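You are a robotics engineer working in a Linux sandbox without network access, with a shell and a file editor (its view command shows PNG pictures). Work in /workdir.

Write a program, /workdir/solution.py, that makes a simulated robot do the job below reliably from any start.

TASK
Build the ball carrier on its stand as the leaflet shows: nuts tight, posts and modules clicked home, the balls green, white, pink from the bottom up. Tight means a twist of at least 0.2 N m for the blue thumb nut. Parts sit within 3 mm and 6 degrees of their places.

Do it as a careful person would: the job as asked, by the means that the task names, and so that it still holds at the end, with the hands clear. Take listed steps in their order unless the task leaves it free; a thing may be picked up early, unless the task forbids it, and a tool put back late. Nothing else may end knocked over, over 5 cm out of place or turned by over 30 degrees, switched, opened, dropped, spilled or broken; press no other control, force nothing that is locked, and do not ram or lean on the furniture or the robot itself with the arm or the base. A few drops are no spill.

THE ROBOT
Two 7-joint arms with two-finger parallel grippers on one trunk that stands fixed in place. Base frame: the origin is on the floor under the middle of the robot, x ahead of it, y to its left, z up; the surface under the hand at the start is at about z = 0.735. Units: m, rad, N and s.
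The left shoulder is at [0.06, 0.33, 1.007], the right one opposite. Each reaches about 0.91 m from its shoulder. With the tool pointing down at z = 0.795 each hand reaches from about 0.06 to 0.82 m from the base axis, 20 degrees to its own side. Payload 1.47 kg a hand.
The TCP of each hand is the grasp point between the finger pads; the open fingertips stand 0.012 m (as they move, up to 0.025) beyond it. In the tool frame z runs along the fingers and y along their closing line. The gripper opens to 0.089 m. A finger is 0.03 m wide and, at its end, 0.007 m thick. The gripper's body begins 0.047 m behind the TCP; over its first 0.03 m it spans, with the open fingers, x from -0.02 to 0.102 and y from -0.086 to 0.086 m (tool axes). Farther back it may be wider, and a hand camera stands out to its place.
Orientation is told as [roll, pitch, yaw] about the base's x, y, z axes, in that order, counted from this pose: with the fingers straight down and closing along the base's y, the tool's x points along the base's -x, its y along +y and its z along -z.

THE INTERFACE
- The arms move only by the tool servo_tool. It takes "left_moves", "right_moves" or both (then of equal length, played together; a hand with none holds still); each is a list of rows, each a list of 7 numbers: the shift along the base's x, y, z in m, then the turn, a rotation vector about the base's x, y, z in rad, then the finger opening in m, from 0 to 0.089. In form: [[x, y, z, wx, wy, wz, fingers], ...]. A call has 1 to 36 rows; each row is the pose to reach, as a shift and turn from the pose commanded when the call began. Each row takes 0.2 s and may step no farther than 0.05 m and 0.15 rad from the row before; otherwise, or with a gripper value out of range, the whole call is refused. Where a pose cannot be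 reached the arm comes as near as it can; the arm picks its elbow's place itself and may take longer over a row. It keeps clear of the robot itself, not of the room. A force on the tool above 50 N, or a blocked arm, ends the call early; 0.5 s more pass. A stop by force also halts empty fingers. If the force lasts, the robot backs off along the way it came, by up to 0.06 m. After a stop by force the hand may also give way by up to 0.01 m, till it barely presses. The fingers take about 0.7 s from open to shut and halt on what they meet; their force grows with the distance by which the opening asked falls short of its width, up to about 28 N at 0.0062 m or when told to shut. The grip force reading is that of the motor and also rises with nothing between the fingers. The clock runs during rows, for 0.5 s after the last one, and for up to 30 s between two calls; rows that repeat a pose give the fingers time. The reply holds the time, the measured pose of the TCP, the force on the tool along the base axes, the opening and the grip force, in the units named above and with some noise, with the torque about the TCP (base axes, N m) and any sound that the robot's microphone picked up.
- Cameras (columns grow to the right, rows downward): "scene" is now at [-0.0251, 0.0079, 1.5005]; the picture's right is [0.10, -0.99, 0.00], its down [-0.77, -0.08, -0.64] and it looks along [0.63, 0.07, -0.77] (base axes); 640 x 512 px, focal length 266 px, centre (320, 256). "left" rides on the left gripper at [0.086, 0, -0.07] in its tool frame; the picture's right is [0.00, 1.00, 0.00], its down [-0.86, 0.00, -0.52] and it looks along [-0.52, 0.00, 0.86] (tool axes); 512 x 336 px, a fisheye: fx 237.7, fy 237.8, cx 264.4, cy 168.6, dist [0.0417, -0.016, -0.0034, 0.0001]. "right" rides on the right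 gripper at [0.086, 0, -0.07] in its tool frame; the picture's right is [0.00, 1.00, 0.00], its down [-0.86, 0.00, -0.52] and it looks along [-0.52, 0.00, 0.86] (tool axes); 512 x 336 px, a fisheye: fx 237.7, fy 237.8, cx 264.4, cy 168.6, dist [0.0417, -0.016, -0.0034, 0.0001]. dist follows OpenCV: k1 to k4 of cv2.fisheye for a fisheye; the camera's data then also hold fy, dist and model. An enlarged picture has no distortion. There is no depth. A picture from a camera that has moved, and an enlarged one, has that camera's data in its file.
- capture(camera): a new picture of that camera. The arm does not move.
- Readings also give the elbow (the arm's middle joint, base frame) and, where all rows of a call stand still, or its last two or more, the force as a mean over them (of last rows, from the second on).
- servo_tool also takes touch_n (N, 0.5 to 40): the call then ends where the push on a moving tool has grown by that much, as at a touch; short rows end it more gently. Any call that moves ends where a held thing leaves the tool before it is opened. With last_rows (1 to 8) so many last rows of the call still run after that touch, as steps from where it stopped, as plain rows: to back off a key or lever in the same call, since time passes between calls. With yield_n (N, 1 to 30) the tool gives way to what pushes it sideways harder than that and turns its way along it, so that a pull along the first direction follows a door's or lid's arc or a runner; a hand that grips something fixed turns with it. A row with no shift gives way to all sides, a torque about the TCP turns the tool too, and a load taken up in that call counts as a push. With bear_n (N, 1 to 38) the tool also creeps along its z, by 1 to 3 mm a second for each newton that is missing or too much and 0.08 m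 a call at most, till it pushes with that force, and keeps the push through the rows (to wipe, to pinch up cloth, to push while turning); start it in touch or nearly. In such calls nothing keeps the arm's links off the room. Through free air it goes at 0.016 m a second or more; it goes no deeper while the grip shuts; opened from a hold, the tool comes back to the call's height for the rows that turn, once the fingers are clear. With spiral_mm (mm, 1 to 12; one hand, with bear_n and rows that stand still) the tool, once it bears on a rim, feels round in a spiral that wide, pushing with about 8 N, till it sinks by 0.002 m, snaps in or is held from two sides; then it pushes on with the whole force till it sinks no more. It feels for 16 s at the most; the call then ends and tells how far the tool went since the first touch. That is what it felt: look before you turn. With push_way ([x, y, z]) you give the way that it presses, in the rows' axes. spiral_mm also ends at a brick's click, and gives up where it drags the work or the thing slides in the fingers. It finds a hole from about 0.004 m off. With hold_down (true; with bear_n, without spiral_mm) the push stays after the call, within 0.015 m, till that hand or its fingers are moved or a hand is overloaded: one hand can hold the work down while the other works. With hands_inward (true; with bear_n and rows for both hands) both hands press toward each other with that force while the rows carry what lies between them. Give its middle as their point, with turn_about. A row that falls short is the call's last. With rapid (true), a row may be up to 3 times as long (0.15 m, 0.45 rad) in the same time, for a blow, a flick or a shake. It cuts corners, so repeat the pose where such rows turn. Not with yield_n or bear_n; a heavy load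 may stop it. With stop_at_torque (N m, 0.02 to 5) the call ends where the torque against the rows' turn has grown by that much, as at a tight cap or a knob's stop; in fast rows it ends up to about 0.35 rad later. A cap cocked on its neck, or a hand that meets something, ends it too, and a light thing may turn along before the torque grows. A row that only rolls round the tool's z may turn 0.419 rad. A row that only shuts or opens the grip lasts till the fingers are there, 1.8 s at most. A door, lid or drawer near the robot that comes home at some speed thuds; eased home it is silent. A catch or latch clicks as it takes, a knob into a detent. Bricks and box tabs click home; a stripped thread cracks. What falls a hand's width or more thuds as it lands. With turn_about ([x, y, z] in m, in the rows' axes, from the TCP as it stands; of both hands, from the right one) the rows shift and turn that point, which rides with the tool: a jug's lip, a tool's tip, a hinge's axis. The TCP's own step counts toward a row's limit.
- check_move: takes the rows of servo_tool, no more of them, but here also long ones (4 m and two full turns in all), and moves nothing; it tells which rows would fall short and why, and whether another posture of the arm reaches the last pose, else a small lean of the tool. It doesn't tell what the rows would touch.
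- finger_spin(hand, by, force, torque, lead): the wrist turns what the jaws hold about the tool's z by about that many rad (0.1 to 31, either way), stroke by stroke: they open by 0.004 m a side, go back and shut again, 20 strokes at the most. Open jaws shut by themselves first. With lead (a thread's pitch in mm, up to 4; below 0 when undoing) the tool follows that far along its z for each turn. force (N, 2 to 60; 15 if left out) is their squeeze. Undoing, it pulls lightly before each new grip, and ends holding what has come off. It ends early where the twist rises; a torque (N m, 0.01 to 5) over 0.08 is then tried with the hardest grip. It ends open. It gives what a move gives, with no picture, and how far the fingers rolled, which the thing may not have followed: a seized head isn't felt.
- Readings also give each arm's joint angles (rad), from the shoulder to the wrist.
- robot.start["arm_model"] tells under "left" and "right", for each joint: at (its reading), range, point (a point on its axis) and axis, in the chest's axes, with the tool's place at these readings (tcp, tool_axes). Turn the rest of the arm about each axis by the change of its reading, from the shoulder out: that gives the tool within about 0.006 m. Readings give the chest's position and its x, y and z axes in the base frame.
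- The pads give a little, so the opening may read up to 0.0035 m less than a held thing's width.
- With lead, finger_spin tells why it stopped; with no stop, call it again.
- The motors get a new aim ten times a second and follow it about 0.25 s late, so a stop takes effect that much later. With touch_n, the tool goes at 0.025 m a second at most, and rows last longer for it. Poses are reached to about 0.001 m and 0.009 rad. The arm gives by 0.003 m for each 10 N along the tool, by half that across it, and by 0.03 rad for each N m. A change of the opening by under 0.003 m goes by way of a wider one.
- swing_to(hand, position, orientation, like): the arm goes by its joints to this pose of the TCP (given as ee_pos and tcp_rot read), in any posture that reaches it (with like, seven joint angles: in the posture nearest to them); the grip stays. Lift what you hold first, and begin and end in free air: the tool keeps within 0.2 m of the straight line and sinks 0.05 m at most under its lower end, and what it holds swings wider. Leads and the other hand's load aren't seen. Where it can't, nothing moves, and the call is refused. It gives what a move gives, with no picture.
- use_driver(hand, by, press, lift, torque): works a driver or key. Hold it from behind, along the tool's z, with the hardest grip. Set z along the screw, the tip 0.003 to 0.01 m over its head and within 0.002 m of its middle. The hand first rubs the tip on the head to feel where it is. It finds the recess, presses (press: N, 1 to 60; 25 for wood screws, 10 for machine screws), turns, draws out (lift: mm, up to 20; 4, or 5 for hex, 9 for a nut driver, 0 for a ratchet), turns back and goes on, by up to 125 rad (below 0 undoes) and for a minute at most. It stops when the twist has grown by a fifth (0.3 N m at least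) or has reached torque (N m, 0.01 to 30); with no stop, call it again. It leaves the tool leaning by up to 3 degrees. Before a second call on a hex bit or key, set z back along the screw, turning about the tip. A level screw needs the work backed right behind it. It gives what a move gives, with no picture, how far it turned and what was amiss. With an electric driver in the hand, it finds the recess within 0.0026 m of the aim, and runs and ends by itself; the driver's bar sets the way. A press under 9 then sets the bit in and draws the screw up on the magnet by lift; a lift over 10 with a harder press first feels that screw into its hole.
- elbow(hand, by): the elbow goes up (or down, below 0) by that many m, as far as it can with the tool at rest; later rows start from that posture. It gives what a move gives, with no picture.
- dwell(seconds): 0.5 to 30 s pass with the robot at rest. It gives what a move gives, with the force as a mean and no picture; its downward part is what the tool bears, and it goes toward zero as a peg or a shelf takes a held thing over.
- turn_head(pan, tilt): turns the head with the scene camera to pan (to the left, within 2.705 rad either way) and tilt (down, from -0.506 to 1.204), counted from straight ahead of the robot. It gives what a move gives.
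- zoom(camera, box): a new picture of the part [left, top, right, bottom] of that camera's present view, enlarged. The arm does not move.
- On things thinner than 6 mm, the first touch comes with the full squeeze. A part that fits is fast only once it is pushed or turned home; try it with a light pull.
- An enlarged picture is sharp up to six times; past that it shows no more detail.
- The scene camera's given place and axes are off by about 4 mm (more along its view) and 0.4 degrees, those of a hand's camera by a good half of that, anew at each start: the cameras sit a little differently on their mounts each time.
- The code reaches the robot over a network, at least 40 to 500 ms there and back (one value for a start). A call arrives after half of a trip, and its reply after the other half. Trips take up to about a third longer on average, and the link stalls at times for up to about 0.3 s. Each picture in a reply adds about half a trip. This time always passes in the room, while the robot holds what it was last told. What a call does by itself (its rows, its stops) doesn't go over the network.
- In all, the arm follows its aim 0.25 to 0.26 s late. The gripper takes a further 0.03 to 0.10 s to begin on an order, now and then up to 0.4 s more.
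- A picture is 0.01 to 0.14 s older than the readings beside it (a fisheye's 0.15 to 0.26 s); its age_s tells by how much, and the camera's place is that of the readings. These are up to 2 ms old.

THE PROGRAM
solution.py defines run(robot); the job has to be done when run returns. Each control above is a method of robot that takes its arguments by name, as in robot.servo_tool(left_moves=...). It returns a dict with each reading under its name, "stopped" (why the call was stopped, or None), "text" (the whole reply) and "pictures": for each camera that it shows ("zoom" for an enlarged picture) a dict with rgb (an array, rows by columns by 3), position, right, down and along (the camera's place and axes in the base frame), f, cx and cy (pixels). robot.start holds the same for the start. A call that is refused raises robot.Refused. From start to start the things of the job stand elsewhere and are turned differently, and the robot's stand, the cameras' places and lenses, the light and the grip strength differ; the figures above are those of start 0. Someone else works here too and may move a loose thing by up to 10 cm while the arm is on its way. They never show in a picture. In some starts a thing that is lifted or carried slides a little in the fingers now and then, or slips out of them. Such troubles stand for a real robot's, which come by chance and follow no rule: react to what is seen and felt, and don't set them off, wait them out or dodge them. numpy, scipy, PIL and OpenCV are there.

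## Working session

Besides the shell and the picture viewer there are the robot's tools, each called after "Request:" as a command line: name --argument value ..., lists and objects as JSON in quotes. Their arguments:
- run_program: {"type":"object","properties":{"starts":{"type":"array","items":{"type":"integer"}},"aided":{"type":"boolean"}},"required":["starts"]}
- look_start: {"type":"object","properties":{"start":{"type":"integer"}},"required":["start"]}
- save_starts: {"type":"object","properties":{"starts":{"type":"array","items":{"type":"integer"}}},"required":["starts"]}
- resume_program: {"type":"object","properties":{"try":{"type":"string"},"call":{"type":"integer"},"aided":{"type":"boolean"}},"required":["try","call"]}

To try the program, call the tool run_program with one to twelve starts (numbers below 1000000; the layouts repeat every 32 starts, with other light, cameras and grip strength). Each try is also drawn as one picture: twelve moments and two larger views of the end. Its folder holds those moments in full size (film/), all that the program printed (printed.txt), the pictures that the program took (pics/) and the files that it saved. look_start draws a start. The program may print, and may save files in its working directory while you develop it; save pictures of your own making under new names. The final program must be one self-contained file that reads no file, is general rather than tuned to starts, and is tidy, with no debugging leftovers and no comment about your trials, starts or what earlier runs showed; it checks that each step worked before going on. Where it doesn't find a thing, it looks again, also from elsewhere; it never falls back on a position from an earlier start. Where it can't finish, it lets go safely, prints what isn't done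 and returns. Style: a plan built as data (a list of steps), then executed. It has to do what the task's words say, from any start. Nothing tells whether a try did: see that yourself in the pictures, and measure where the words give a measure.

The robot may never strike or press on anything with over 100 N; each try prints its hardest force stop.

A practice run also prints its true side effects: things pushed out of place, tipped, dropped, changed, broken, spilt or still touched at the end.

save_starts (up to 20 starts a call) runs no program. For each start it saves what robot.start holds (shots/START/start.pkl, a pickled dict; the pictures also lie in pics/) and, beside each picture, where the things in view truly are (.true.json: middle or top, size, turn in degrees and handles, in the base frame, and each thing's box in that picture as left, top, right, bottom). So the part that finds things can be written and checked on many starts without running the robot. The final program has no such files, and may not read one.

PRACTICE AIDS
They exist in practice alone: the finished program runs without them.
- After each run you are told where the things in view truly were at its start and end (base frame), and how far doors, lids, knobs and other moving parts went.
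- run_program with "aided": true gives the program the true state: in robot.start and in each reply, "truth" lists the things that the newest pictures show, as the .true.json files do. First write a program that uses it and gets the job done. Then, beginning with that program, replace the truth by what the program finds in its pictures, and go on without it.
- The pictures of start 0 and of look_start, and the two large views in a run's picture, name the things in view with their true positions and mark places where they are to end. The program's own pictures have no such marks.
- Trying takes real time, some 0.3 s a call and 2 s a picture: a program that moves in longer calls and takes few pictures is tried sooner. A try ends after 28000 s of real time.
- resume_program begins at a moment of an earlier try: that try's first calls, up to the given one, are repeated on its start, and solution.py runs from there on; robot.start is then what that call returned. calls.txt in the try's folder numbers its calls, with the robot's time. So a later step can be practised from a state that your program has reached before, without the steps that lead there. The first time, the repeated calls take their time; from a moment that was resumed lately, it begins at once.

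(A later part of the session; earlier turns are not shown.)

```bash
cd /workdir; (python dev/t8.py 4,15 > /tmp/t8.out 2>&1 &) ; (python dev/t21.py 6,8,19 12 > /tmp/t21.out 2>&1 &); cat src/10_geometry.py src/20_parts.py
```

```text
import re
from collections import Counter
from dataclasses import dataclass, replace
from functools import cached_property, lru_cache, partial, reduce
from heapq import heappop, heappush
from itertools import islice, product, takewhile

import cv2
import numpy as np
from scipy.spatial import cKDTree
from scipy.spatial.transform import Rotation

MM = 0.001
TABLE_Z = 0.735
UP = np.array([0.0, 0.0, 1.0])


# ---------------------------------------------------------------- geometry

def pose(position=(0, 0, 0), yaw=0.0, rotation=None):
    """A 4x4 pose from a position and either a yaw or a rotation matrix."""
    result = np.eye(4)
    result[:3, :3] = turn(UP * yaw) if rotation is None else rotation
    result[:3, 3] = position
    return result


def turn(rotation_vector):
    return Rotation.from_rotvec(rotation_vector).as_matrix()


def turn_between(start, end):
    """The rotation vector (base axes) that takes one pose's axes to another's."""
    return Rotation.from_matrix(end[:3, :3] @ start[:3, :3].T).as_rotvec()


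def moved(start, shift=(0, 0, 0), rotation_vector=(0, 0, 0)):
    """A pose shifted, and turned about its own origin, in base axes."""
    return pose(start[:3, 3] + shift, rotation=turn(rotation_vector) @ start[:3, :3])


def turned(start, pivot, rotation_vector):
    """A pose turned, in base axes, about a point given in its own frame."""
    arm = start[:3, :3] @ pivot
    return moved(start, arm - turn(rotation_vector) @ arm, rotation_vector)


def apply(frame, points):
    return np.asarray(points) @ frame[:3, :3].T + frame[:3, 3]


def inverse(frame):
    return pose(-frame[:3, :3].T @ frame[:3, 3], rotation=frame[:3, :3].T)


def squared(frame):
    """A pose freed of rounding errors."""
    return pose(frame[:3, 3], rotation=Rotation.from_matrix(frame[:3, :3]).as_matrix())


def yaw_of(frame):
    return np.arctan2(frame[1, 0], frame[0, 0])


def tilt_of(frame):
    return np.arccos(np.clip(frame[2, 2], -1, 1))


def length(vectors):
    return np.linalg.norm(vectors, axis=-1)


def unit(vectors):
    return vectors / np.maximum(length(vectors), 1e-12)[..., None]


def dot(a, b):
    return np.sum(a * b, axis=-1)


def near(points, point, radius):
    """The points that lie within a radius of the vertical through another."""
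    return points[length(points[:, :2] - point[:2]) < radius]


def wrap(angle, period=2 * np.pi):
    return (angle + period / 2) % period - period / 2


# ------------------------------------------------------------------ shapes

AXES = {"z": np.eye(3), "-z": turn([np.pi, 0, 0]), "y": turn([-np.pi / 2, 0, 0]), "x": turn([0, np.pi / 2, 0])}


@dataclass
class Solid:
    """A block with rounded corners and rims. Rods, rings and balls are special cases.

    One without thickness is a mark: a patch of colour on a face. One without a
    colour hides things and is in the way, but its outline is not looked for.
    """
    colour: str
    frame: np.ndarray
    half: np.ndarray
    corner: float = 0.0
    rim: float = 0.0
    bore: float = 0.0


def block(colour, centre, size, corner=0.0, rim=0.0, degrees=(0, 0, 0)):
    """A block, turned by a rotation vector in degrees; all other measures are in mm."""
    return Solid(colour, pose(np.multiply(centre, MM), rotation=turn(np.radians(degrees))),
                 np.multiply(size, MM / 2), corner * MM, rim * MM)


def rod(colour, centre, diameter, height, axis="z", rim=0.0, bore=0.0):
    """A cylinder or ring; all measures are in mm."""
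    return Solid(colour, pose(np.multiply(centre, MM), rotation=AXES[axis]),
                 np.multiply([diameter, diameter, height], MM / 2),
                 diameter * MM / 2, rim * MM, bore * MM / 2)


def contour(half_x, half_y, corner, pitch):
    """Points and outward normals round a rounded rectangle."""
    points, normals = [], []
    inner = np.array([half_x - corner, half_y - corner, 0.0])
    for quarter in range(4):
        out, ahead = turn(UP * quarter * np.pi / 2).T[:2]
        side = abs(inner @ ahead)
        for t in spread(2 * side, pitch):
            points.append(out * (abs(inner @ out) + corner) + ahead * side * t)
            normals.append(out)
        for t in spread(corner * np.pi / 2, pitch, 3 * (corner > 2 * MM)):
            normal = turn(UP * (t + 1) * np.pi / 4) @ out
            points.append(inner * np.sign(np.round(out + ahead)) + normal * corner)
            normals.append(normal)
    return np.reshape(points, (-1, 3)), np.reshape(normals, (-1, 3))


def spread(span, pitch, least=0):
    """Evenly spaced values in (-1, 1), one for each pitch of the span."""
    count = max(least, int(span / pitch + 0.47))
    return (2 * np.arange(count) + 1) / max(count, 1) - 1


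def solid_edges(solid, pitch):
    """Samples on a solid's edges: core point, tangent, both faces' normals, rounding."""
    a, b, h = solid.half
    rims = [(*contour(a, b, solid.corner, pitch), solid.rim)]
    if solid.bore:
        points, normals = contour(solid.bore, solid.bore, solid.bore, pitch)
        rims.append((points, -normals, 0.0))
    edges = []
    for points, normals, rounding in rims:
        for side in (1, -1) if h else (1,):
            for point, normal in zip(points, normals):
                core = point - rounding * normal + UP * side * (h - rounding)
                edges.append((core, np.cross(UP, normal), UP * side, normal, rounding))
    for sx, sy in ((1, 1), (1, -1), (-1, 1), (-1, -1)):
        for t in spread(2 * (h - solid.rim), pitch):
            core = [sx * (a - solid.corner), sy * (b - solid.corner), t * (h - solid.rim)]
            edges.append((core, UP, [sx, 0, 0], [0, sy, 0], solid.corner))
    axes = solid.frame[:3, :3]
    return [(apply(solid.frame, core), axes @ tangent, axes @ first, axes @ second,
             rounding, solid.colour, h == 0) for core, tangent, first, second, rounding in edges]


def solid_skin(solid, pitch):
    """Points all over a solid's outside."""
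    lines = [np.linspace(-half, half, int(2 * half / pitch) + 2) for half in solid.half]
    points = np.stack(np.meshgrid(*lines), -1).reshape(-1, 3)
    points = points[np.any(np.abs(points) >= solid.half, 1)]
    for rounding, axes in ((solid.corner, [1, 1, 0]), (solid.rim, [1, 1, 1])):
        core = np.where(axes, np.clip(points, rounding - solid.half, solid.half - rounding), points)
        points = core + unit(points - core) * np.minimum(length(points - core), rounding)[:, None]
    return apply(solid.frame, points[length(points[:, :2]) >= solid.bore])


class Shape:
    """A rigid thing made of solids: gives distances to it, and samples of its edges and skin."""

    def __init__(self, solids, pitch=2.5):
        self.pitch = pitch * MM
        self.solids = [s for s in solids if s.half[2] > 0]
        self.frames = np.array([inverse(s.frame) for s in self.solids])
        self.halves = np.array([s.half for s in self.solids])
        self.corners, self.rims, self.bores = np.array(
            [(s.corner, s.rim, s.bore) for s in self.solids]).T
        self.solid_colours = np.array([s.colour for s in self.solids])
        boxes = np.array([apply(s.frame, list(product((-1, 1), repeat=3)) * s.half) for s in self.solids])
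        self.lows, self.highs, self.hull = boxes.min(1), boxes.max(1), boxes.reshape(-1, 3)
        self.low, self.high = self.hull.min(0), self.hull.max(0)
        self.middle = (self.low + self.high) / 2
        self.radius = length(self.hull - self.middle).max()
        edges = [e for s in solids if s.colour for e in solid_edges(s, self.pitch)]
        self.edges = [np.array(column) for column in zip(*edges)]

    @cached_property
    def skin(self):
        return np.vstack([solid_skin(solid, max(self.pitch, 4 * MM)) for solid in self.solids])

    def distances(self, points):
        """Signed distance from each point (shape frame) to each solid."""
        local = np.tensordot(points, self.frames[:, :3, :3], (-1, -1)) + self.frames[:, :3, 3]
        x = np.abs(local[..., 0]) - self.halves[:, 0] + self.corners
        y = np.abs(local[..., 1]) - self.halves[:, 1] + self.corners
        flat = quadrant_distance(x, y) - self.corners
        if self.bores.any():
            inside = self.bores - np.hypot(local[..., 0], local[..., 1])
            flat = np.where(self.bores > 0, np.maximum(flat, inside), flat)
        z = np.abs(local[..., 2]) - self.halves[:, 2]
        return quadrant_distance(flat + self.rims, z + self.rims) - self.rims

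    def gaps(self, frame, points, enough):
        """The distances to those of the points that may be nearer than what is enough."""
        hull = apply(frame, self.hull)
        close = apply(inverse(frame), points[within(points, hull.min(0) - enough, hull.max(0) + enough)])
        close = close[within(close, self.low - enough, self.high + enough)]
        close = close[within(close[:, None], self.lows - enough, self.highs + enough).any(1)]
        return self.distances(close).min(1)

    def gap(self, frame, points, enough):
        """The distance to the nearest of the points, told only up to what is enough."""
        return self.gaps(frame, points, enough).min(initial=enough)

    def struck(self, frame, starts, directions):
        """For each ray the index of the solid that it meets first, or -1."""
        starts = apply(inverse(frame), starts)
        directions = directions @ frame[:3, :3]
        nearest = dot(self.middle - starts, directions)
        miss = length(starts + nearest[:, None] * directions - self.middle)
        along = np.maximum(nearest - self.radius, 0.0)
        result = np.full(len(starts), -1)
        live = np.flatnonzero((miss < self.radius) & (nearest > -self.radius))
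        while len(live):
            gaps = self.distances(starts[live] + along[live, None] * directions[live])
            gap = gaps.min(1)
            result[live[gap < 0]] = gaps.argmin(1)[gap < 0]
            along[live] += np.maximum(gap, 2 * MM)
            live = live[(gap >= 0) & (along[live] < nearest[live] + self.radius)]
        return result


def within(points, low, high):
    return reduce(np.logical_and, ((points[..., k] > low[..., k]) & (points[..., k] < high[..., k]) for k in range(3)))


def quadrant_distance(x, y):
    return np.hypot(np.maximum(x, 0), np.maximum(y, 0)) + np.minimum(np.maximum(x, y), 0)
# ------------------------------------------------------------------- parts
# Measures are in mm. Each frame has its origin under the part's middle; on the
# carrier, x runs from the bumper to the tail.

BOTH = (-1, 1)
SQUARE = [(x, y) for y in (26, -26) for x in (-26, 26)]      # the rack's posts, the far ones first
RACK_X = -20
STUDS_X = (-70, 70)
AXLES_X = (-110, 110)
HOLDER_X = (-69, -23, 23, 69)
BALLS = ("green ball", "white ball", "pink ball")


def ring_frame(colour, hole):
    return Shape([rod(colour, (0, 0, 5), 64.4, 10, bore=55)]
                 + [rod(colour, (x, y, 5), 18.5, 10, bore=hole) for x, y in SQUARE])


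def ball(colour):
    return Shape([rod(colour, (0, 0, 26), 52, 52, rim=26)])


def module_marks(x, y, sockets):
    """The seam above a module's base plate, and the two sockets under it."""
    return ([block("shade", (side * x / 2, 0, 7.6), (0.8, y - 6, 0), degrees=(0, side * 90, 0)) for side in BOTH]
            + [block("shade", (0, side * y / 2, 7.6), (x - 6, 0.8, 0), degrees=(-side * 90, 0, 0)) for side in BOTH]
            + [rod("shade", (0, side * sockets, 0), 6.4, 0, "-z") for side in BOTH])


def post(x=0, z=0):
    return [rod("", (x, 0, z - 4.5), 8, 10), rod("cream", (x, 0, z + 35), 15.6, 70),
            rod("cream", (x, 0, z + 111), 12.1, 82), rod("cream", (x, 0, z + 163.5), 7.4, 23, rim=1.5)]


SHAPES = {
    "chassis": Shape(
        [block("purple", (-136, 0, 11), (12, 54, 17), 2, 2), block("dark", (0, 0, 2), (164, 38, 4)),
         rod("not dark", (30.5, 0, 4), 13, 0)]
        + [block("dark", (0, side * 23, 12), (260, 8, 24)) for side in BOTH]
        + [rod("dark", (x, 0, 11), 14, 22) for x in STUDS_X]
        + [rod("not dark", (x, 0, 33.8), 7.8, 23.6, rim=0.8) for x in STUDS_X], 3.5),
    "wheelset": Shape(
        [rod("cream", (0, 0, 27.5), 14, 34, "y"), rod("", (0, 0, 27.5), 6, 116, "y")]
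        + [rod("dark", (0, side * 48, 27.5), diameter, width, "y")
           for side in BOTH for diameter, width in ((55.6, 12), (51, 18.4))], 3),
    "deck": Shape(
        [block("grey", (0, 0, 5), (260, 54, 10), 4), block("grey", (RACK_X, 0, 5), (70, 70, 10), 4),
         block("", (0, 0, 1), (264, 50, 2))]        # hides the foot of each end, which lies in shade
        + [rod("dark", (x, side * 20, 10), 5.5, 0)
           for x in (-100, -90, -80, -70, -60, 60, 70, 80, 90) for side in BOTH]
        + [rod("dark", (RACK_X + x, y, 10), 9, 0) for x, y in SQUARE]
        + [rod("dark", (x, 0, 10), 9.3, 0) for x in STUDS_X]
        + [rod("dark", (x, side * y, 12.1), 6, 8.2, rim=1.5)
           for x, y in ((-116, 8), (38, 16), (110, 12)) for side in BOTH], 3.5),
    "nut": Shape([rod("blue", (0, 0, 8.8), 26.2, 9.2, rim=0.3), rod("", (0, 0, 2.1), 15, 4.2),
                  rod("brass", (0, 0, 13.7), 12.15, 0), rod("not blue", (0, 0, 0), 8.8, 0, "-z")], 1.2),
    "headlamp": Shape([block("red", (0, 0, 18.8), (21.8, 29.7, 22.4), 2, 2), block("red", (0, 0, 3.8), (21.8, 29.7, 7.6), 1, 1),
                       rod("not red", (-14, 0, 18.9), 20.7, 6, "x"), rod("", (-18, 0, 18.9), 17.4, 2, "x")]
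                      + module_marks(21.8, 29.7, 8), 1.6),
    "motor": Shape(
        [rod("white", (0, -7.3, 22.2), 23.8, 31.4, "y"), rod("brass", (0, 18.2, 22.2), 24.6, 19.6, "y"),
         rod("orange", (0, 47.3, 22.2), 23, 13.6, "y", rim=0.5), rod("", (0, 34, 22.2), 4, 14, "y"),
         rod("dark", (0, -25.3, 22.2), 20, 4.6, "y"), block("dark", (0, 0, 3.8), (23, 39, 7.6), 1, 1),
         block("", (0, 0, 10), (17, 35, 7))], 2),
    "battery": Shape([block("yellow", (0, 0, 12), (34, 52, 24), 1.5, 1.5)]
                     + [rod("yellow", (0, side * 12, 25), 6, 10, rim=2) for side in BOTH] + module_marks(34, 52, 16), 2),
    "receiver": Shape([block("pale", (0, 0, 11), (34, 48, 22), 1.5, 1.5),
                       block("teal", (0, 0, 22), (24, 16, 0))] + module_marks(34, 48, 12), 2),
    "post": Shape(post(), 2),
    "teal frame": ring_frame("teal", 13.4),
    "purple frame": ring_frame("purple", 8.2),
    "green ball": ball("green"),
    "white ball": ball("white"),
    "pink ball": ball("pink"),
    "cross": Shape([rod("orange", (0, 0, 12), 17.7, 24, rim=2)]
                   + [rod("orange", (x, y, 3), 17.6, 6, bore=8.3) for x, y in SQUARE]
                   + [block("orange", (0, 0, 3), (65, 17.6, 6), degrees=UP * side * 45) for side in BOTH]),
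    "stand": Shape([block("wood", (0, 0, 2), (151, 64.4, 4)), block("wood", (0, 0, 11), (110, 57.6, 22)),
                    rod("not wood", (-30, 0, 26.4), 6.6, 8.8, rim=1),
                    rod("not wood", (30, 0, 26.4), 13.2, 8.8, rim=1)]
                   + [rod("not wood", (a * 67, b * 20.2, 5), 7.1, 0) for a in BOTH for b in BOTH], 3),
    "post holder": Shape([block("wood", (0, 0, 7.5), (189.6, 32.3, 15))], 3),
    "ball tray": Shape([block("wood", (0, 0, 2), (230, 46, 4))]
                       + [rod("wood", (x, 0, 6), 34, 4, bore=27) for x in (-82, 0, 82)], 4),
    "wheel tray": Shape([block("wood", (0, 0, 2), (159.7, 123.7, 4))]
                        + [block("wood", (x, side * 50, 6), (5, 22, 4))
                           for x in (-63, -25, 25, 63) for side in BOTH], 4),
    "gear": Shape([rod("purple", (0, 0, 5), 62, 10), rod("purple", (0, 0, 13), 22, 26)], 3),
    "leaflet": Shape([block("white", (76, 0, 131), (2, 420, 300), degrees=(0, 30, 0)),
                      block("", (103, 0, 116), (60, 418, 298), degrees=(0, 30, 0))], 8),
}

SHAPES["full post holder"] = Shape(
    SHAPES["post holder"].solids + [solid for x in HOLDER_X for solid in post(x, 15)], 4)
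LENS = solid_skin(rod("", (-16, 0, 18.9), 19, 4, "x"), 1.5 * MM)      # of the headlamp
LOOKS = {"post holder": "full post holder"}      # things that are best known by what they hold

# How often a thing looks the same in a full turn; 0 for one that is round.
FOLDS = {"chassis": 1, "deck": 1, "headlamp": 1, "motor": 1, "stand": 1, "leaflet": 1,
         "wheelset": 2, "battery": 2, "receiver": 2, "post holder": 2, "full post holder": 2,
         "ball tray": 2, "wheel tray": 2, "teal frame": 4, "purple frame": 4, "cross": 4}


# How a part that has fallen may lie, as turns from upright in degrees; the others stay upright.
UPRIGHT, FLIPPED, ON_SIDE, ON_END = (0, 0, 0), (180, 0, 0), (0, 90, 0), (90, 0, 0)
RESTS = {
    "nut": (UPRIGHT, ON_SIDE, FLIPPED),
    "headlamp": (UPRIGHT, ON_SIDE, (0, -90, 0), ON_END, (-90, 0, 0), FLIPPED),
    "motor": (UPRIGHT, ON_SIDE, (0, -90, 0)),
    "battery": (UPRIGHT, ON_SIDE, ON_END, FLIPPED),
    "receiver": (UPRIGHT, ON_SIDE, ON_END, FLIPPED),
    "post": (ON_SIDE,),
    "cross": (UPRIGHT, (37, -37, 0), (146, 0, 0), FLIPPED),      # from the second it drops upright by itself
}
# How it may lean on something else, or stand on edge.
PROPS = {
    "post": [(0, angle, 0) for angle in (40, 70, 110, 140)],
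    **dict.fromkeys(("motor", "headlamp"), [(angle, 0, 0) for angle in (-65, -35, 35, 65)]),
    **dict.fromkeys(("nut", "battery", "receiver", "wheelset", "teal frame", "purple frame"), [(35, 0, 0), (65, 0, 0)]),
    "deck": [(0, -20, 0), (0, 20, 0)],
    "chassis": [(0, -20, 0), (0, 20, 0), (-90, 0, 0), (90, 0, 0)],
}


@lru_cache(maxsize=None)
def resting(name, rest):
    """The pose of a thing that lies in that way with its middle over the origin."""
    shape, axes = SHAPES[name], turn(np.radians(rest))
    return pose([*-(axes @ shape.middle)[:2], -(shape.skin @ axes[2]).min()], rotation=axes)


def straightened(name, frame):
    """The plainest of the poses at which a thing looks as it does at this one."""
    middle = SHAPES[name].middle
    if name in BALLS:
        return pose(apply(frame, middle) - middle)
    if name == "wheelset":
        return turned(frame, middle, frame[:3, 1] * np.arctan2(frame[2, 0], frame[2, 2]))
    if name.endswith("frame") and frame[2, 2] < 0:
        return turned(frame, middle, frame[:3, 0] * np.pi)
    if name not in FOLDS:
        return turned(frame, middle, frame[:3, 2] * np.arctan2(-frame[2, 1], -frame[2, 0]))
    return frame


def folds_of(name, frame):
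    """How often a thing at that pose looks the same in a full turn about the vertical."""
    return FOLDS.get(name, 0) if abs(frame[2, 2]) > 0.9 else 1


@dataclass(frozen=True)
class Grip:
    """Where the jaws take a part; measures are in mm in its frame, angles in degrees."""
    middle: tuple           # of the contact; it goes round with the part's symmetry
    width: float
    depth: float            # of the fingertips beyond the middle
    floor: float            # no corner of a finger goes lower
    yaws: tuple             # of the tool; at 0 the jaws close along y
    rolls: tuple = (0,)     # about an axis round which the contact is the same
    play: float = 9         # how far the jaws may be off the middle, sideways


ALONG_Y, ALONG_X, ANY_WAY = (0, 180), (90, 270), tuple(range(0, 360, 15))
GRIPS = {
    "chassis": [Grip((x, 0, 14), 54, depth, 3, ALONG_Y) for depth in (10, 3) for x in (-5, -25, 15)],
    "wheelset": [Grip((0, 0, 27.5), 14, 5.5, 14, ALONG_X, (0, -15, 15, -30, 30, -45, 45))],
    "deck": [Grip((x, 0, 6.5), width, 5, 1.3, ALONG_Y) for x, width in ((-1, 70), (-22, 70), (35, 54))],
    "nut": [Grip((0, 0, 7.4), 26, 4.4, 2.5, ANY_WAY)],
    "headlamp": [Grip((0, 0, 18), 29.7, 12, 4, ALONG_Y), Grip((-4.05, 0, 18), 29.9, 10, 4, ALONG_X)],
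    "motor": [Grip((0, 3, 22), 24, 10, 10, ALONG_X)]
    + [Grip((0, y, 22), 24, 4.5, 12, ALONG_X, (0, -14, 14, -28, 28)) for y in (3, -14, 20, 38)]
    + [Grip((0, 13.25, 22.2), 81.7, 7, 5, ALONG_Y)],
    "battery": [Grip((0, 0, 14), 52, 10, 3, ALONG_Y), Grip((0, 0, 14), 34, 10, 3, ALONG_X)],
    "receiver": [Grip((0, 0, 13), 48, 9, 3, ALONG_Y), Grip((0, 0, 13), 34, 9, 3, ALONG_X)],
    "post": [Grip((0, 0, z), width, 20, 0, ANY_WAY) for z, width in ((130, 12), (95, 12), (52, 15.6))],
    "cross": [Grip((0, 0, 16), 17.7, 8, 7.5, ANY_WAY)]
    + [Grip((side * 20, side * 20, 3), 17.6, 2, 7.5, (45, 135, 225, 315)) for side in BOTH],
    **{f"{colour} frame": [Grip((0, 0, 6.5), 64.4, 5, 1.3, ALONG_Y + ALONG_X, play=1)]
       for colour in ("teal", "purple")},
    **{name: [Grip((0, 0, 26), 52, depth, 3, ANY_WAY, (0, -18, 18)) for depth in (8, 4)] for name in BALLS},
}
```

```bash
cd /workdir; cat src/30_vision.py src/35_search.py
```

```text
# ------------------------------------------------------------------ vision

# Warmth (log red/blue) and greenness of each colour, counted from the bench top's own,
# and the range of its brightness as a multiple of the bench top's.
COLOURS = {
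    "yellow": (1.30, 0.42, 0.3, 9), "orange": (1.35, 0.02, 0.3, 9), "red": (1.10, -0.40, 0.2, 9),
    "purple": (0.30, -0.43, 0.1, 0.85), "pink": (0.41, -0.31, 0.55, 9),
    "green": (0.25, 0.44, 0.2, 9), "teal": (-0.28, 0.28, 0.15, 9), "blue": (-0.60, -0.03, 0.15, 9),
    "wood": (0.70, 0.06, 0.3, 9), "brass": (0.62, 0.13, 0.3, 9), "cream": (0.26, 0.025, 0.55, 9),
    "white": (0.18, 0.0, 0.6, 9), "pale": (0.19, 0.06, 0.5, 9), "grey": (0.12, 0.05, 0.5, 9),
}
GREEN_WEIGHT = 1.5


class View:
    """A picture, with its camera's pose (right, down, along) corrected for the mount's error."""

    def __init__(self, picture, mount=None, bench=None):
        self.picture = picture
        axes = np.column_stack([picture["right"], picture["down"], picture["along"]])
        self.given = squared(pose(picture["position"], rotation=axes))
        self.remount(np.eye(4) if mount is None else mount)
        self.rgb = cv2.GaussianBlur(picture["rgb"].astype(np.float32), (0, 0), 0.7) + 8
        self.bench = self.bench_colour() if bench is None else bench
        self.fields = {}
        self.jaws = []

    def remount(self, mount):
        self.frame = self.given @ mount
        self.eye = self.frame[:3, 3]

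    def bench_colour(self):
        """The colour of the bench top, which is the bluish part of a wide picture."""
        pixels = self.rgb[::4, ::4].reshape(-1, 3)
        pixels = pixels[pixels.mean(1) > 0.55 * np.percentile(pixels.mean(1), 80)]
        blueness = pixels[:, 2] / pixels[:, 0]
        low, high = np.percentile(blueness, [72, 92])
        return np.median(pixels[(blueness >= low) & (blueness <= high)], axis=0)

    def project(self, points):
        """Pixel coordinates of points in the base frame."""
        picture = self.picture
        local = (points - self.eye) @ self.frame[:3, :3]
        scale = 1 / np.maximum(local[..., 2], 1e-6)
        if picture.get("model") == "fisheye":
            off = np.maximum(length(local[..., :2]), 1e-9)
            angle = np.arctan2(off, local[..., 2])
            scale = angle * np.polyval([*picture["dist"][::-1], 1], angle ** 2) / off
        focal = [picture["f"], picture.get("fy", picture["f"])]
        return local[..., :2] * scale[..., None] * focal + [picture["cx"], picture["cy"]]

    def shows(self, points, border=2):
        pixels = self.project(points)
        size = np.array(self.rgb.shape[1::-1])
        return np.all((pixels > border) & (pixels < size - border), axis=-1)

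    def covered(self, points, others):
        """Which of the points, all at one height, fall on other things that are not far below them."""
        mask = np.zeros(self.rgb.shape[:2], np.uint8)
        for shape, frame in others:
            for solid in shape.solids:
                skin = apply(frame, solid_skin(solid, max(solid.half) / 3))
                if not solid.bore and skin[:, 2].max() > points[..., 2].min() - 0.012 and self.shows(skin).any():
                    cv2.fillConvexPoly(mask, cv2.convexHull(self.project(skin).astype(np.int32)), 1)
        return cv2.remap(mask, self.project(points).astype(np.float32), None, cv2.INTER_NEAREST) > 0

    @cached_property
    def bench_top(self):
        """A mask of the bench top, with all that lies on it."""
        _, labels, stats, _ = cv2.connectedComponentsWithStats((self.field("bench", 3) > 0.7).astype(np.uint8))
        large = 1 + np.flatnonzero(stats[1:, cv2.CC_STAT_AREA] > 0.01 * labels.size)
        mask = np.zeros(labels.shape, np.uint8)
        if len(large):
            cv2.fillConvexPoly(mask, cv2.convexHull(cv2.findNonZero(np.isin(labels, large).astype(np.uint8))), 1)
        return cv2.dilate(mask, np.ones((9, 9)))

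    def over_bench(self, points):
        return cv2.remap(self.bench_top, self.project(points).astype(np.float32), None, cv2.INTER_NEAREST) > 0

    def pixel_size(self, point):
        return length(point - self.eye) / self.picture["f"]

    def field(self, colour, blur=0):
        """How much each pixel looks like the colour, from 0 to 1."""
        if (colour, blur) not in self.fields:
            self.fields[colour, blur] = (cv2.GaussianBlur(self.field(colour), (0, 0), blur) if blur
                                         else likeness(self.rgb / self.bench, colour))
        return self.fields[colour, blur]

    def sample(self, colours, points, blur=0):
        """The fields' values at the points, whose first axis goes with the colours."""
        pixels = (self.project(points) - 0.5).astype(np.float32).reshape(len(points), -1, 2)
        values = np.zeros(pixels.shape[:2], np.float32)
        for colour in set(colours):
            rows = colours == colour
            values[rows] = cv2.remap(self.field(colour, blur), pixels[rows], None,
                                     cv2.INTER_LINEAR, borderMode=cv2.BORDER_REPLICATE)
        return values.reshape(points.shape[:-1])


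def likeness(relative, colour):
    if colour.startswith("not "):
        return 1 - likeness(relative, colour[4:])
    bright = relative.mean(-1)
    if colour == "shade":
        return -np.log(bright).astype(np.float32)
    if colour == "chrome":
        grain = np.abs(np.log(bright) - cv2.GaussianBlur(np.log(bright), (0, 0), 3))
        return np.clip(cv2.GaussianBlur(grain, (0, 0), 2) / 0.06, 0, 1).astype(np.float32) * likeness(relative, "not red")
    red, green, blue = np.moveaxis(np.log(relative), -1, 0)
    warm, greenish = red - blue, GREEN_WEIGHT * (green - (red + blue) / 2)
    if colour == "bench":
        return ((np.hypot(warm, greenish) < 0.11) & (bright > 0.5)).astype(np.float32)
    if colour == "dark":
        return (np.clip((0.85 - bright) / 0.55, 0, 1)
                * np.clip((0.55 - np.hypot(warm, greenish)) / 0.2, 0, 1)).astype(np.float32)
    a, b, darkest, brightest = COLOURS[colour]
    b *= GREEN_WEIGHT
    strength = np.hypot(a, b)
    along = (warm * a + greenish * b) / strength
    aside = (warm * b - greenish * a) / (0.3 * np.maximum(along, strength) + 0.03)
    result = np.clip(along / strength, 0, 1) * np.exp(-aside ** 4)
    result *= np.clip((1.45 * strength + 0.15 - along) / 0.1, 0, 1)
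    result *= np.clip((bright - darkest) / 0.1, 0, 1) * np.clip((brightest - bright) / 0.2, 0, 1)
    return result.astype(np.float32)


def outline(view, shape, frame, others=()):
    """Points, outward normals and colours of the edges of a shape that a view should show."""
    cores, tangents, first, second, rounding, colours, marks = shape.edges
    cores = apply(frame, cores)
    tangents, first, second = (v @ frame[:3, :3].T for v in (tangents, first, second))
    rays = unit(cores - view.eye)
    normals = unit(np.cross(tangents, rays))
    normals *= np.sign(dot(normals, np.where(marks[:, None], second, first + second)))[:, None]
    across = rays - tangents * dot(rays, tangents)[:, None]
    normals = unit(normals - across * (rounding / length(cores - view.eye) / np.maximum(dot(across, across), 0.09))[:, None])
    points = cores + rounding[:, None] * normals
    keep = np.where(marks, dot(first, rays) < -0.2, dot(first, rays) * dot(second, rays) < 0)
    keep &= (colours != "shade") | (dot(first, rays) < -0.6) & (view.pixel_size(frame[:3, 3]) < 0.5 * MM)
    keep &= view.shows(points, 5)
    points, normals, rays, colours, marks = (v[keep] for v in (points, normals, rays, colours, marks))
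    beside = points + np.where(marks[:, None], -1.5 * rays, 0.8 * normals) * MM
    keep = shape.struck(frame, beside, -rays) < 0
    behind = shape.struck(frame, beside, rays)
    backdrop = np.where(behind < 0, "", shape.solid_colours[behind])
    keep &= marks | np.where(np.char.startswith(colours, "not "), np.char.add("not ", backdrop) == colours, backdrop != colours)
    for other, other_frame in [*others, *view.jaws]:
        keep[keep] = other.struck(other_frame, (beside - 2 * MM * rays)[keep], -rays[keep]) < 0
    return points[keep], normals[keep], colours[keep]


def edge_offsets(view, points, normals, colours, reach):
    """How far along each normal the colour ends in the picture, and how clearly."""
    step = max(0.7 * view.pixel_size(points.mean(0)), 0.1 * MM)
    count = int(reach / step) + 2
    gap = max(2, int(round(0.35 * MM / step)))
    offsets = np.arange(-count - gap, count + gap + 1) * step
    values = view.sample(colours, points[:, None] + offsets[:, None] * normals[:, None])
    drops = sum(values[:, gap - k:-gap - k] - np.roll(values, -k, 1)[:, gap:-gap]
                for k in range(1, gap + 1)) / gap
    offsets = offsets[gap:-gap]
    best = np.argmax(drops * (1 - 0.4 * (offsets / offsets[-1]) ** 2), axis=1)
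    inner = np.clip(best, 1, len(offsets) - 2)
    before, peak, after = (drops[np.arange(len(points)), inner + k] for k in (-1, 0, 1))
    shift = np.clip((before - after) / np.minimum(2 * (before - 2 * peak + after), -1e-6), -1, 1)
    return offsets[inner] + shift * step, np.clip((peak - 0.06) / 0.12, 0, 1) * (best == inner)


def robust_step(jacobian, offsets, weights, scale, spread_of, away):
    """Least squares that ignores outliers, with each unknown held to its prior by spread_of."""
    prior = np.diag((0.3 * MM / np.asarray(spread_of)) ** 2)
    step = np.zeros(len(prior))
    for widen in (3, 2, 1.4, 1, 1):
        trust = weights * np.clip(1 - ((offsets - jacobian @ step) / (scale * widen)) ** 2, 0, 1) ** 2
        step = np.linalg.solve(jacobian.T @ (trust[:, None] * jacobian) + prior,
                               jacobian.T @ (trust * offsets) - prior @ away)
    return step


LYING = (1, 1, 1e-5, 1e-5, 1e-5, 1)      # how freely a fit may shift and turn a thing


def fit(views, shape, start, freedom=LYING, others=(), reaches=(3, 2, 1.2, 1.2), axes=np.eye(3), play=0.5):
    """Refine a pose against the views' edges. Gives it with the share of edges that agree within the play, in mm.

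    freedom holds the spread allowed along and about the given axes.
    """
    frame, away = start, np.zeros(6)
    for reach in reaches:
        rows, offsets, weights, tolerance = [], [], [], play * MM
        for view in views:
            points, normals, colours = outline(view, shape, frame, others)
            if len(points):
                found, clear = edge_offsets(view, points, normals, colours, reach * MM)
                rows.append(np.hstack([normals @ axes, np.cross(points - frame[:3, 3], normals) @ axes]))
                offsets.append(found)
                weights.append(clear)
                tolerance = max(tolerance, view.pixel_size(frame[:3, 3]))
        if sum(map(len, rows)) < 12:
            return start, 0.0
        rows, offsets, weights = map(np.concatenate, (rows, offsets, weights))
        step = robust_step(rows, offsets, weights, max(reach * MM / 2, tolerance), freedom, away)
        frame, away = moved(frame, axes @ step[:3], axes @ step[3:]), away + step
    return frame, float(np.mean(weights * (np.abs(offsets - rows @ step) < tolerance)))


def contrast(view, shape, frame, shifts, others, grain):
    """For each shift of a shape, how well its edges part its colours from the rest, from 0 to 1."""
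    points, normals, colours = outline(view, shape, frame, others)
    few = np.flatnonzero(colours != "shade")[::len(points) // 160 + 1]
    if len(few) < 12:
        return np.zeros(len(shifts))
    blur = round(0.6 * grain / view.pixel_size(frame[:3, 3]) * 2) / 2
    points, normals, colours = points[few, None] + shifts, normals[few, None], colours[few]
    drops = view.sample(colours, points - grain * normals, blur) - view.sample(colours, points + grain * normals, blur)
    return np.clip(drops, -0.2, 0.5).mean(0) * 2


def match(view, shape, guess, shift, yaws=(0.0,), others=()):
    """The best pose among level shifts and yaws round a guess."""
    grain = max(shift / 9, 1.3 * view.pixel_size(guess[:3, 3]))
    line = np.arange(-np.ceil(shift / grain), np.ceil(shift / grain) + 1) * grain
    shifts = np.stack(np.meshgrid(line, line, [0.0]), -1).reshape(-1, 3)
    frames = [turned(guess, shape.middle, UP * yaw) for yaw in yaws]
    scores = np.array([contrast(view, shape, frame, shifts, others, grain) for frame in frames])
    row, column = np.unravel_index(scores.argmax(), scores.shape)
    return moved(frames[row], shifts[column]) if scores.max() > 0 else guess


def calibrate(views, shape, start, others=()):
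    """The error of a camera's mount, from views of one level thing from several sides."""
    mount, frame, away = np.eye(4), start, np.zeros(9)
    spread_of = [1, 1, 1] + [5 * MM] * 3 + [0.01] * 3
    own = [fit([view], shape, match(view, shape, start, 9 * MM, np.radians([-2, 0, 2]), others),
               (1, 1, 3 * MM, 1e-5, 1e-5, 1), others)[0] for view in views]
    for stage in range(5):
        rows, offsets, weights = [], [], []
        for view, own_frame in zip(views, own):
            seen_at = own_frame if stage == 0 else frame
            points, normals, colours = outline(view, shape, seen_at, others)
            found, clear = edge_offsets(view, points, normals, colours, 1.2 * MM)
            modelled = apply(frame @ inverse(seen_at), points)
            axes = view.frame[:3, :3]
            rows.append(np.hstack([normals[:, :2], np.cross(points - frame[:3, 3], normals)[:, 2:],
                                   -normals @ axes, -np.cross(points - view.eye, normals) @ axes]))
            offsets.append(found + dot(points - modelled, normals))
            weights.append(clear)
        rows, offsets, weights = map(np.concatenate, (rows, offsets, weights))
        step = robust_step(rows, offsets, weights, (6 if stage == 0 else 0.6) * MM, spread_of, away)
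        frame, away = moved(frame, [*step[:2], 0], UP * step[2]), away + step
        mount = mount @ pose(step[3:6], rotation=turn(step[6:]))
        for view in views:
            view.remount(mount)
    return mount, frame, float(np.mean(weights * (np.abs(offsets - rows @ step) < 0.5 * MM)))
def stitched(left, right):
    """One picture from two overlapping enlargements of the same view."""
    offset = left["cx"] - right["cx"]
    height, width = left["rgb"].shape[:2]
    rgb = cv2.warpAffine(right["rgb"].astype(np.float32), np.float32([[1, 0, offset], [0, 1, 0]]),
                         (int(width + offset), height), flags=cv2.INTER_CUBIC)
    overlap = slice(int(offset) + 2, width)
    rgb *= left["rgb"][:, overlap].mean() / rgb[:, overlap].mean()
    seam = int(width + offset) // 2
    rgb[:, :seam] = left["rgb"][:, :seam]
    return dict(left, rgb=np.clip(rgb, 0, 255))


def level_grid(centre, half_spans, grain):
    xs, ys = (np.arange(-int(half / grain), int(half / grain) + 1) * grain for half in half_spans)
    return centre + np.stack(np.meshgrid(xs, ys, [0.0], indexing="ij"), -1)[:, :, 0]


def stencils(view, shape, frame, grain):
    """For each colour, where a shape shows it and where it should end, on the level of its middle."""
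    patch = level_grid(apply(frame, shape.middle), [1.3 * shape.radius + 4 * grain] * 2, grain)
    rays = unit(patch - view.eye).reshape(-1, 3)
    struck = shape.struck(frame, np.broadcast_to(view.eye, rays.shape), rays).reshape(patch.shape[:2])
    insides = {colour: (struck >= 0) & (shape.solid_colours[struck] == colour)
               for colour in set(shape.solid_colours) if colour and not colour.startswith("not ")}
    rims = {colour: (cv2.dilate(inside.astype(np.uint8), np.ones((7, 7))) > 0) & (struck < 0)
            for colour, inside in insides.items()}
    inner, outer = (max(1, sum(mask.sum() for mask in masks.values())) for masks in (insides, rims))
    return {colour: (insides[colour] / inner - 0.8 * rims[colour] / outer).astype(np.float32)
            for colour in insides}


def grain_of(shape):
    return float(np.clip(shape.radius / 14, 2 * MM, 8 * MM))


def yaw_pitch(shape):
    return np.pi / (8 if shape.radius < 0.06 else 20)


def peaks(view, name, centre, half_spans, count, rest=UPRIGHT, heeded=None):
    """Rough poses, best first and with scores, of a thing that rests on the centre's level.

    heeded tells of points which of them are to be looked at.
    """
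    shape, lying = SHAPES[name], resting(name, rest)
    grain, folds = grain_of(shape), folds_of(name, lying)
    middle = apply(lying, shape.middle)
    grid = level_grid(centre + middle, half_spans, grain)
    open_to_view = view.shows(grid) & (heeded(grid) if heeded else True)
    yaws = np.arange(0, 2 * np.pi / folds, yaw_pitch(shape)) if folds else [0.0]
    fields, scores = {}, []
    for yaw in yaws:
        total = np.zeros(grid.shape[:2], np.float32)
        for colour, stencil in stencils(view, shape, pose(centre, yaw) @ lying, grain).items():
            if colour not in fields:
                fields[colour] = view.sample(np.full(len(grid), colour), grid, 1) * open_to_view
            total += cv2.filter2D(fields[colour], -1, stencil, borderType=cv2.BORDER_CONSTANT)
        scores.append(total)
    best_yaw, scores = np.argmax(scores, 0), np.max(scores, 0)
    cells = np.argwhere((scores >= cv2.dilate(scores, np.ones((11, 11)))) & (scores > 0.12))
    return [(pose(grid[cell] - middle, yaws[best_yaw[cell]]) @ lying, float(scores[cell]))
            for cell in sorted(map(tuple, cells), key=lambda cell: -scores[cell])[:count]]


def both_ways(name, frame):
    """A pose, and the same turned end for end where that looks different."""
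    ways = (0, np.pi) if folds_of(name, frame) == 1 else (0,)
    return [turned(frame, SHAPES[name].middle, UP * yaw) for yaw in ways]


def search(view, name, centre, half_spans, others=(), count=5, bounded=True, rests=(UPRIGHT,)):
    """The likeliest poses of a thing on an area of the bench, best first, with scores from 0 to 1.

    A bounded search leaves out what lies beyond the bench top's edges.
    """
    def heeded(grid):
        return ~view.covered(grid, others) & (view.over_bench(grid - UP * shape.middle[2]) if bounded else True)

    shape, found = SHAPES[name], []
    for rest in rests:
        for peak, score in peaks(view, name, np.array([*centre[:2], TABLE_Z]), half_spans, count, rest, heeded):
            frame, share = max((locate(view, LOOKS.get(name, name), guess, 4 * grain_of(shape), yaw_pitch(shape), others)
                                for guess in both_ways(name, peak)), key=lambda tried: tried[1])
            found.append((frame, float(np.sqrt(share * score))))
    return sorted(found, key=lambda one: -one[1])


def locate(view, name, guess, shift, angle, others=(), freedom=LYING):
    """The pose of a thing that lies within that shift and angle of a guess, and how well it fits."""
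    shape = SHAPES[name]
    guess = match(view, shape, guess, shift, angle * spread(1, 1, 5) if folds_of(name, guess) else [0], others)
    reach = max(view.pixel_size(guess[:3, 3]) / MM, 0.8)
    return fit([view], shape, guess, freedom, others, np.array([3.5, 2.2, 1.5, 1.5]) * reach)


def facing(views, name, frame):
    """A part's pose; a headlamp's is turned round if its glittering lens shows on the other side."""
    def glitter(view, frame):
        lens = apply(frame, LENS)
        rays = unit(view.eye - lens)
        seen = (SHAPES[name].struck(frame, lens + 3 * MM * rays, rays) < 0) & view.shows(lens)
        return (view.sample(np.full(len(lens), "chrome"), lens) - 0.25) @ seen

    ways = [frame, frame @ pose(yaw=np.pi)]
    return max(ways, key=lambda way: sum(glitter(view, way) for view in views)) if name == "headlamp" else frame


FREE = (0.02, 0.02, 0.02, 0.5, 0.5, 0.5)        # the freedom of a thing that may lie in any way


def sketches(views, name, point, span):
    """Rough poses, best first, of a thing that lies near a point in any way."""
    shape, found = SHAPES[name], []
    grain, floor = grain_of(shape), max(point[2] - 0.04, TABLE_Z)
    for view, rest, level in product(views, [*RESTS.get(name, [UPRIGHT]), *PROPS.get(name, ())], (floor, floor + 0.04)):
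        for peak, _ in peaks(view, name, np.array([*point[:2], level]), (span, span), 2, rest):
            ray = view.eye - apply(peak, shape.middle)
            shifts = np.arange(max(-0.03, TABLE_Z - level), 0.03, 0.7 * grain)[:, None] * ray / ray[2]
            for frame in both_ways(name, peak):
                scores = sum(contrast(each, shape, frame, shifts, (), 1.2 * grain) for each in views)
                found.append((scores.max(), rest, moved(frame, shifts[scores.argmax()])))
    kept = []
    for _, rest, frame in sorted(found, key=lambda one: -one[0]):
        alike = [other for other_rest, other in kept if other_rest == rest]
        if len(alike) < 5 and all(length(apply(frame, shape.hull) - apply(other, shape.hull)).max() > 2 * grain
                                  for other in alike):
            kept.append((rest, frame))
    return [frame for _, frame in kept]


def reconstruct(views, name, guesses, others, credit):
    """The pose, in all six degrees, that best explains several views; with its share of agreeing edges.

    credit tells of a pose how likely a thing is to lie so, from 0 to 1.
    """
    shape = SHAPES[name]
    reaches = [*np.array([2.5, 1.8, 1.2]) * grain_of(shape) / MM, 2, 1.2, 1.2]
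    _, across, along = np.eye(3)[np.argsort(shape.high - shape.low)]

    def refined(guess):
        frame = fit(views, shape, guess, FREE, (), reaches[:3])[0]
        frame, share = fit(views, shape, frame, FREE, others, reaches[2:])
        edges = sum(len(outline(view, shape, frame, others)[0]) for view in views)
        return max(share - 0.2, 0) ** 2 * edges * credit(frame), frame

    def rolled(frame):
        flipped = turned(frame, shape.middle, frame[:3, :3] @ across * np.pi)
        return [turned(each, shape.middle, frame[:3, :3] @ along * roll) for each in (frame, flipped)
                for roll in (np.arange(8) * np.pi / 4 if name in FOLDS else [0])][1:]

    def tipped(frame, angle):
        return [turned(frame, shape.middle, turn(UP * (yaw + yaw_of(frame))) @ [angle, 0, 0])
                for yaw in np.arange(4) * np.pi / 2]

    tried = sorted(map(refined, guesses), key=lambda one: -one[0])
    for variants in (partial(tipped, angle=0.5), rolled, partial(tipped, angle=0.2)) if name not in BALLS else ():
        tried += [refined(guess) for score, frame in tried[:2] if score > 0 for guess in variants(frame)]
        tried.sort(key=lambda one: -one[0])
    score, frame = tried[0]
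    return (frame, fit(views, shape, frame, FREE, others, (2,), play=1.1)[1]) if score > 0 else (None, 0.0)


def changes(view, before, shape, area):
    """Rays from the eye to where a view shows a shape's colours and an earlier one did not."""
    grid = level_grid(np.array([*area.mean(0), TABLE_Z]), np.ptp(area, axis=0) / 2 + 0.05, 3 * MM)
    change = np.log(view.rgb / before.rgb)
    view.fields["new", 0] = np.clip((np.abs(change - np.median(change, (0, 1))).max(-1) - 0.07) / 0.1, 0, 1)
    colours = {str(colour) for colour in shape.solid_colours if colour and not colour.startswith("not ")}
    sampled = {colour: view.sample(np.full(len(grid), colour), grid) for colour in [*colours, "new"]}
    fresh = sampled.pop("new") * np.max([*sampled.values()], 0) * view.shows(grid)
    fresh = cv2.GaussianBlur(fresh, (0, 0), shape.radius / (8 * MM))
    cells = np.argwhere((fresh >= cv2.dilate(fresh, np.ones((21, 21)))) & (fresh > max(0.02, 0.3 * fresh.max())))
    return [grid[cell] - view.eye for cell in sorted(map(tuple, cells), key=lambda cell: -fresh[cell])[:2]]
```

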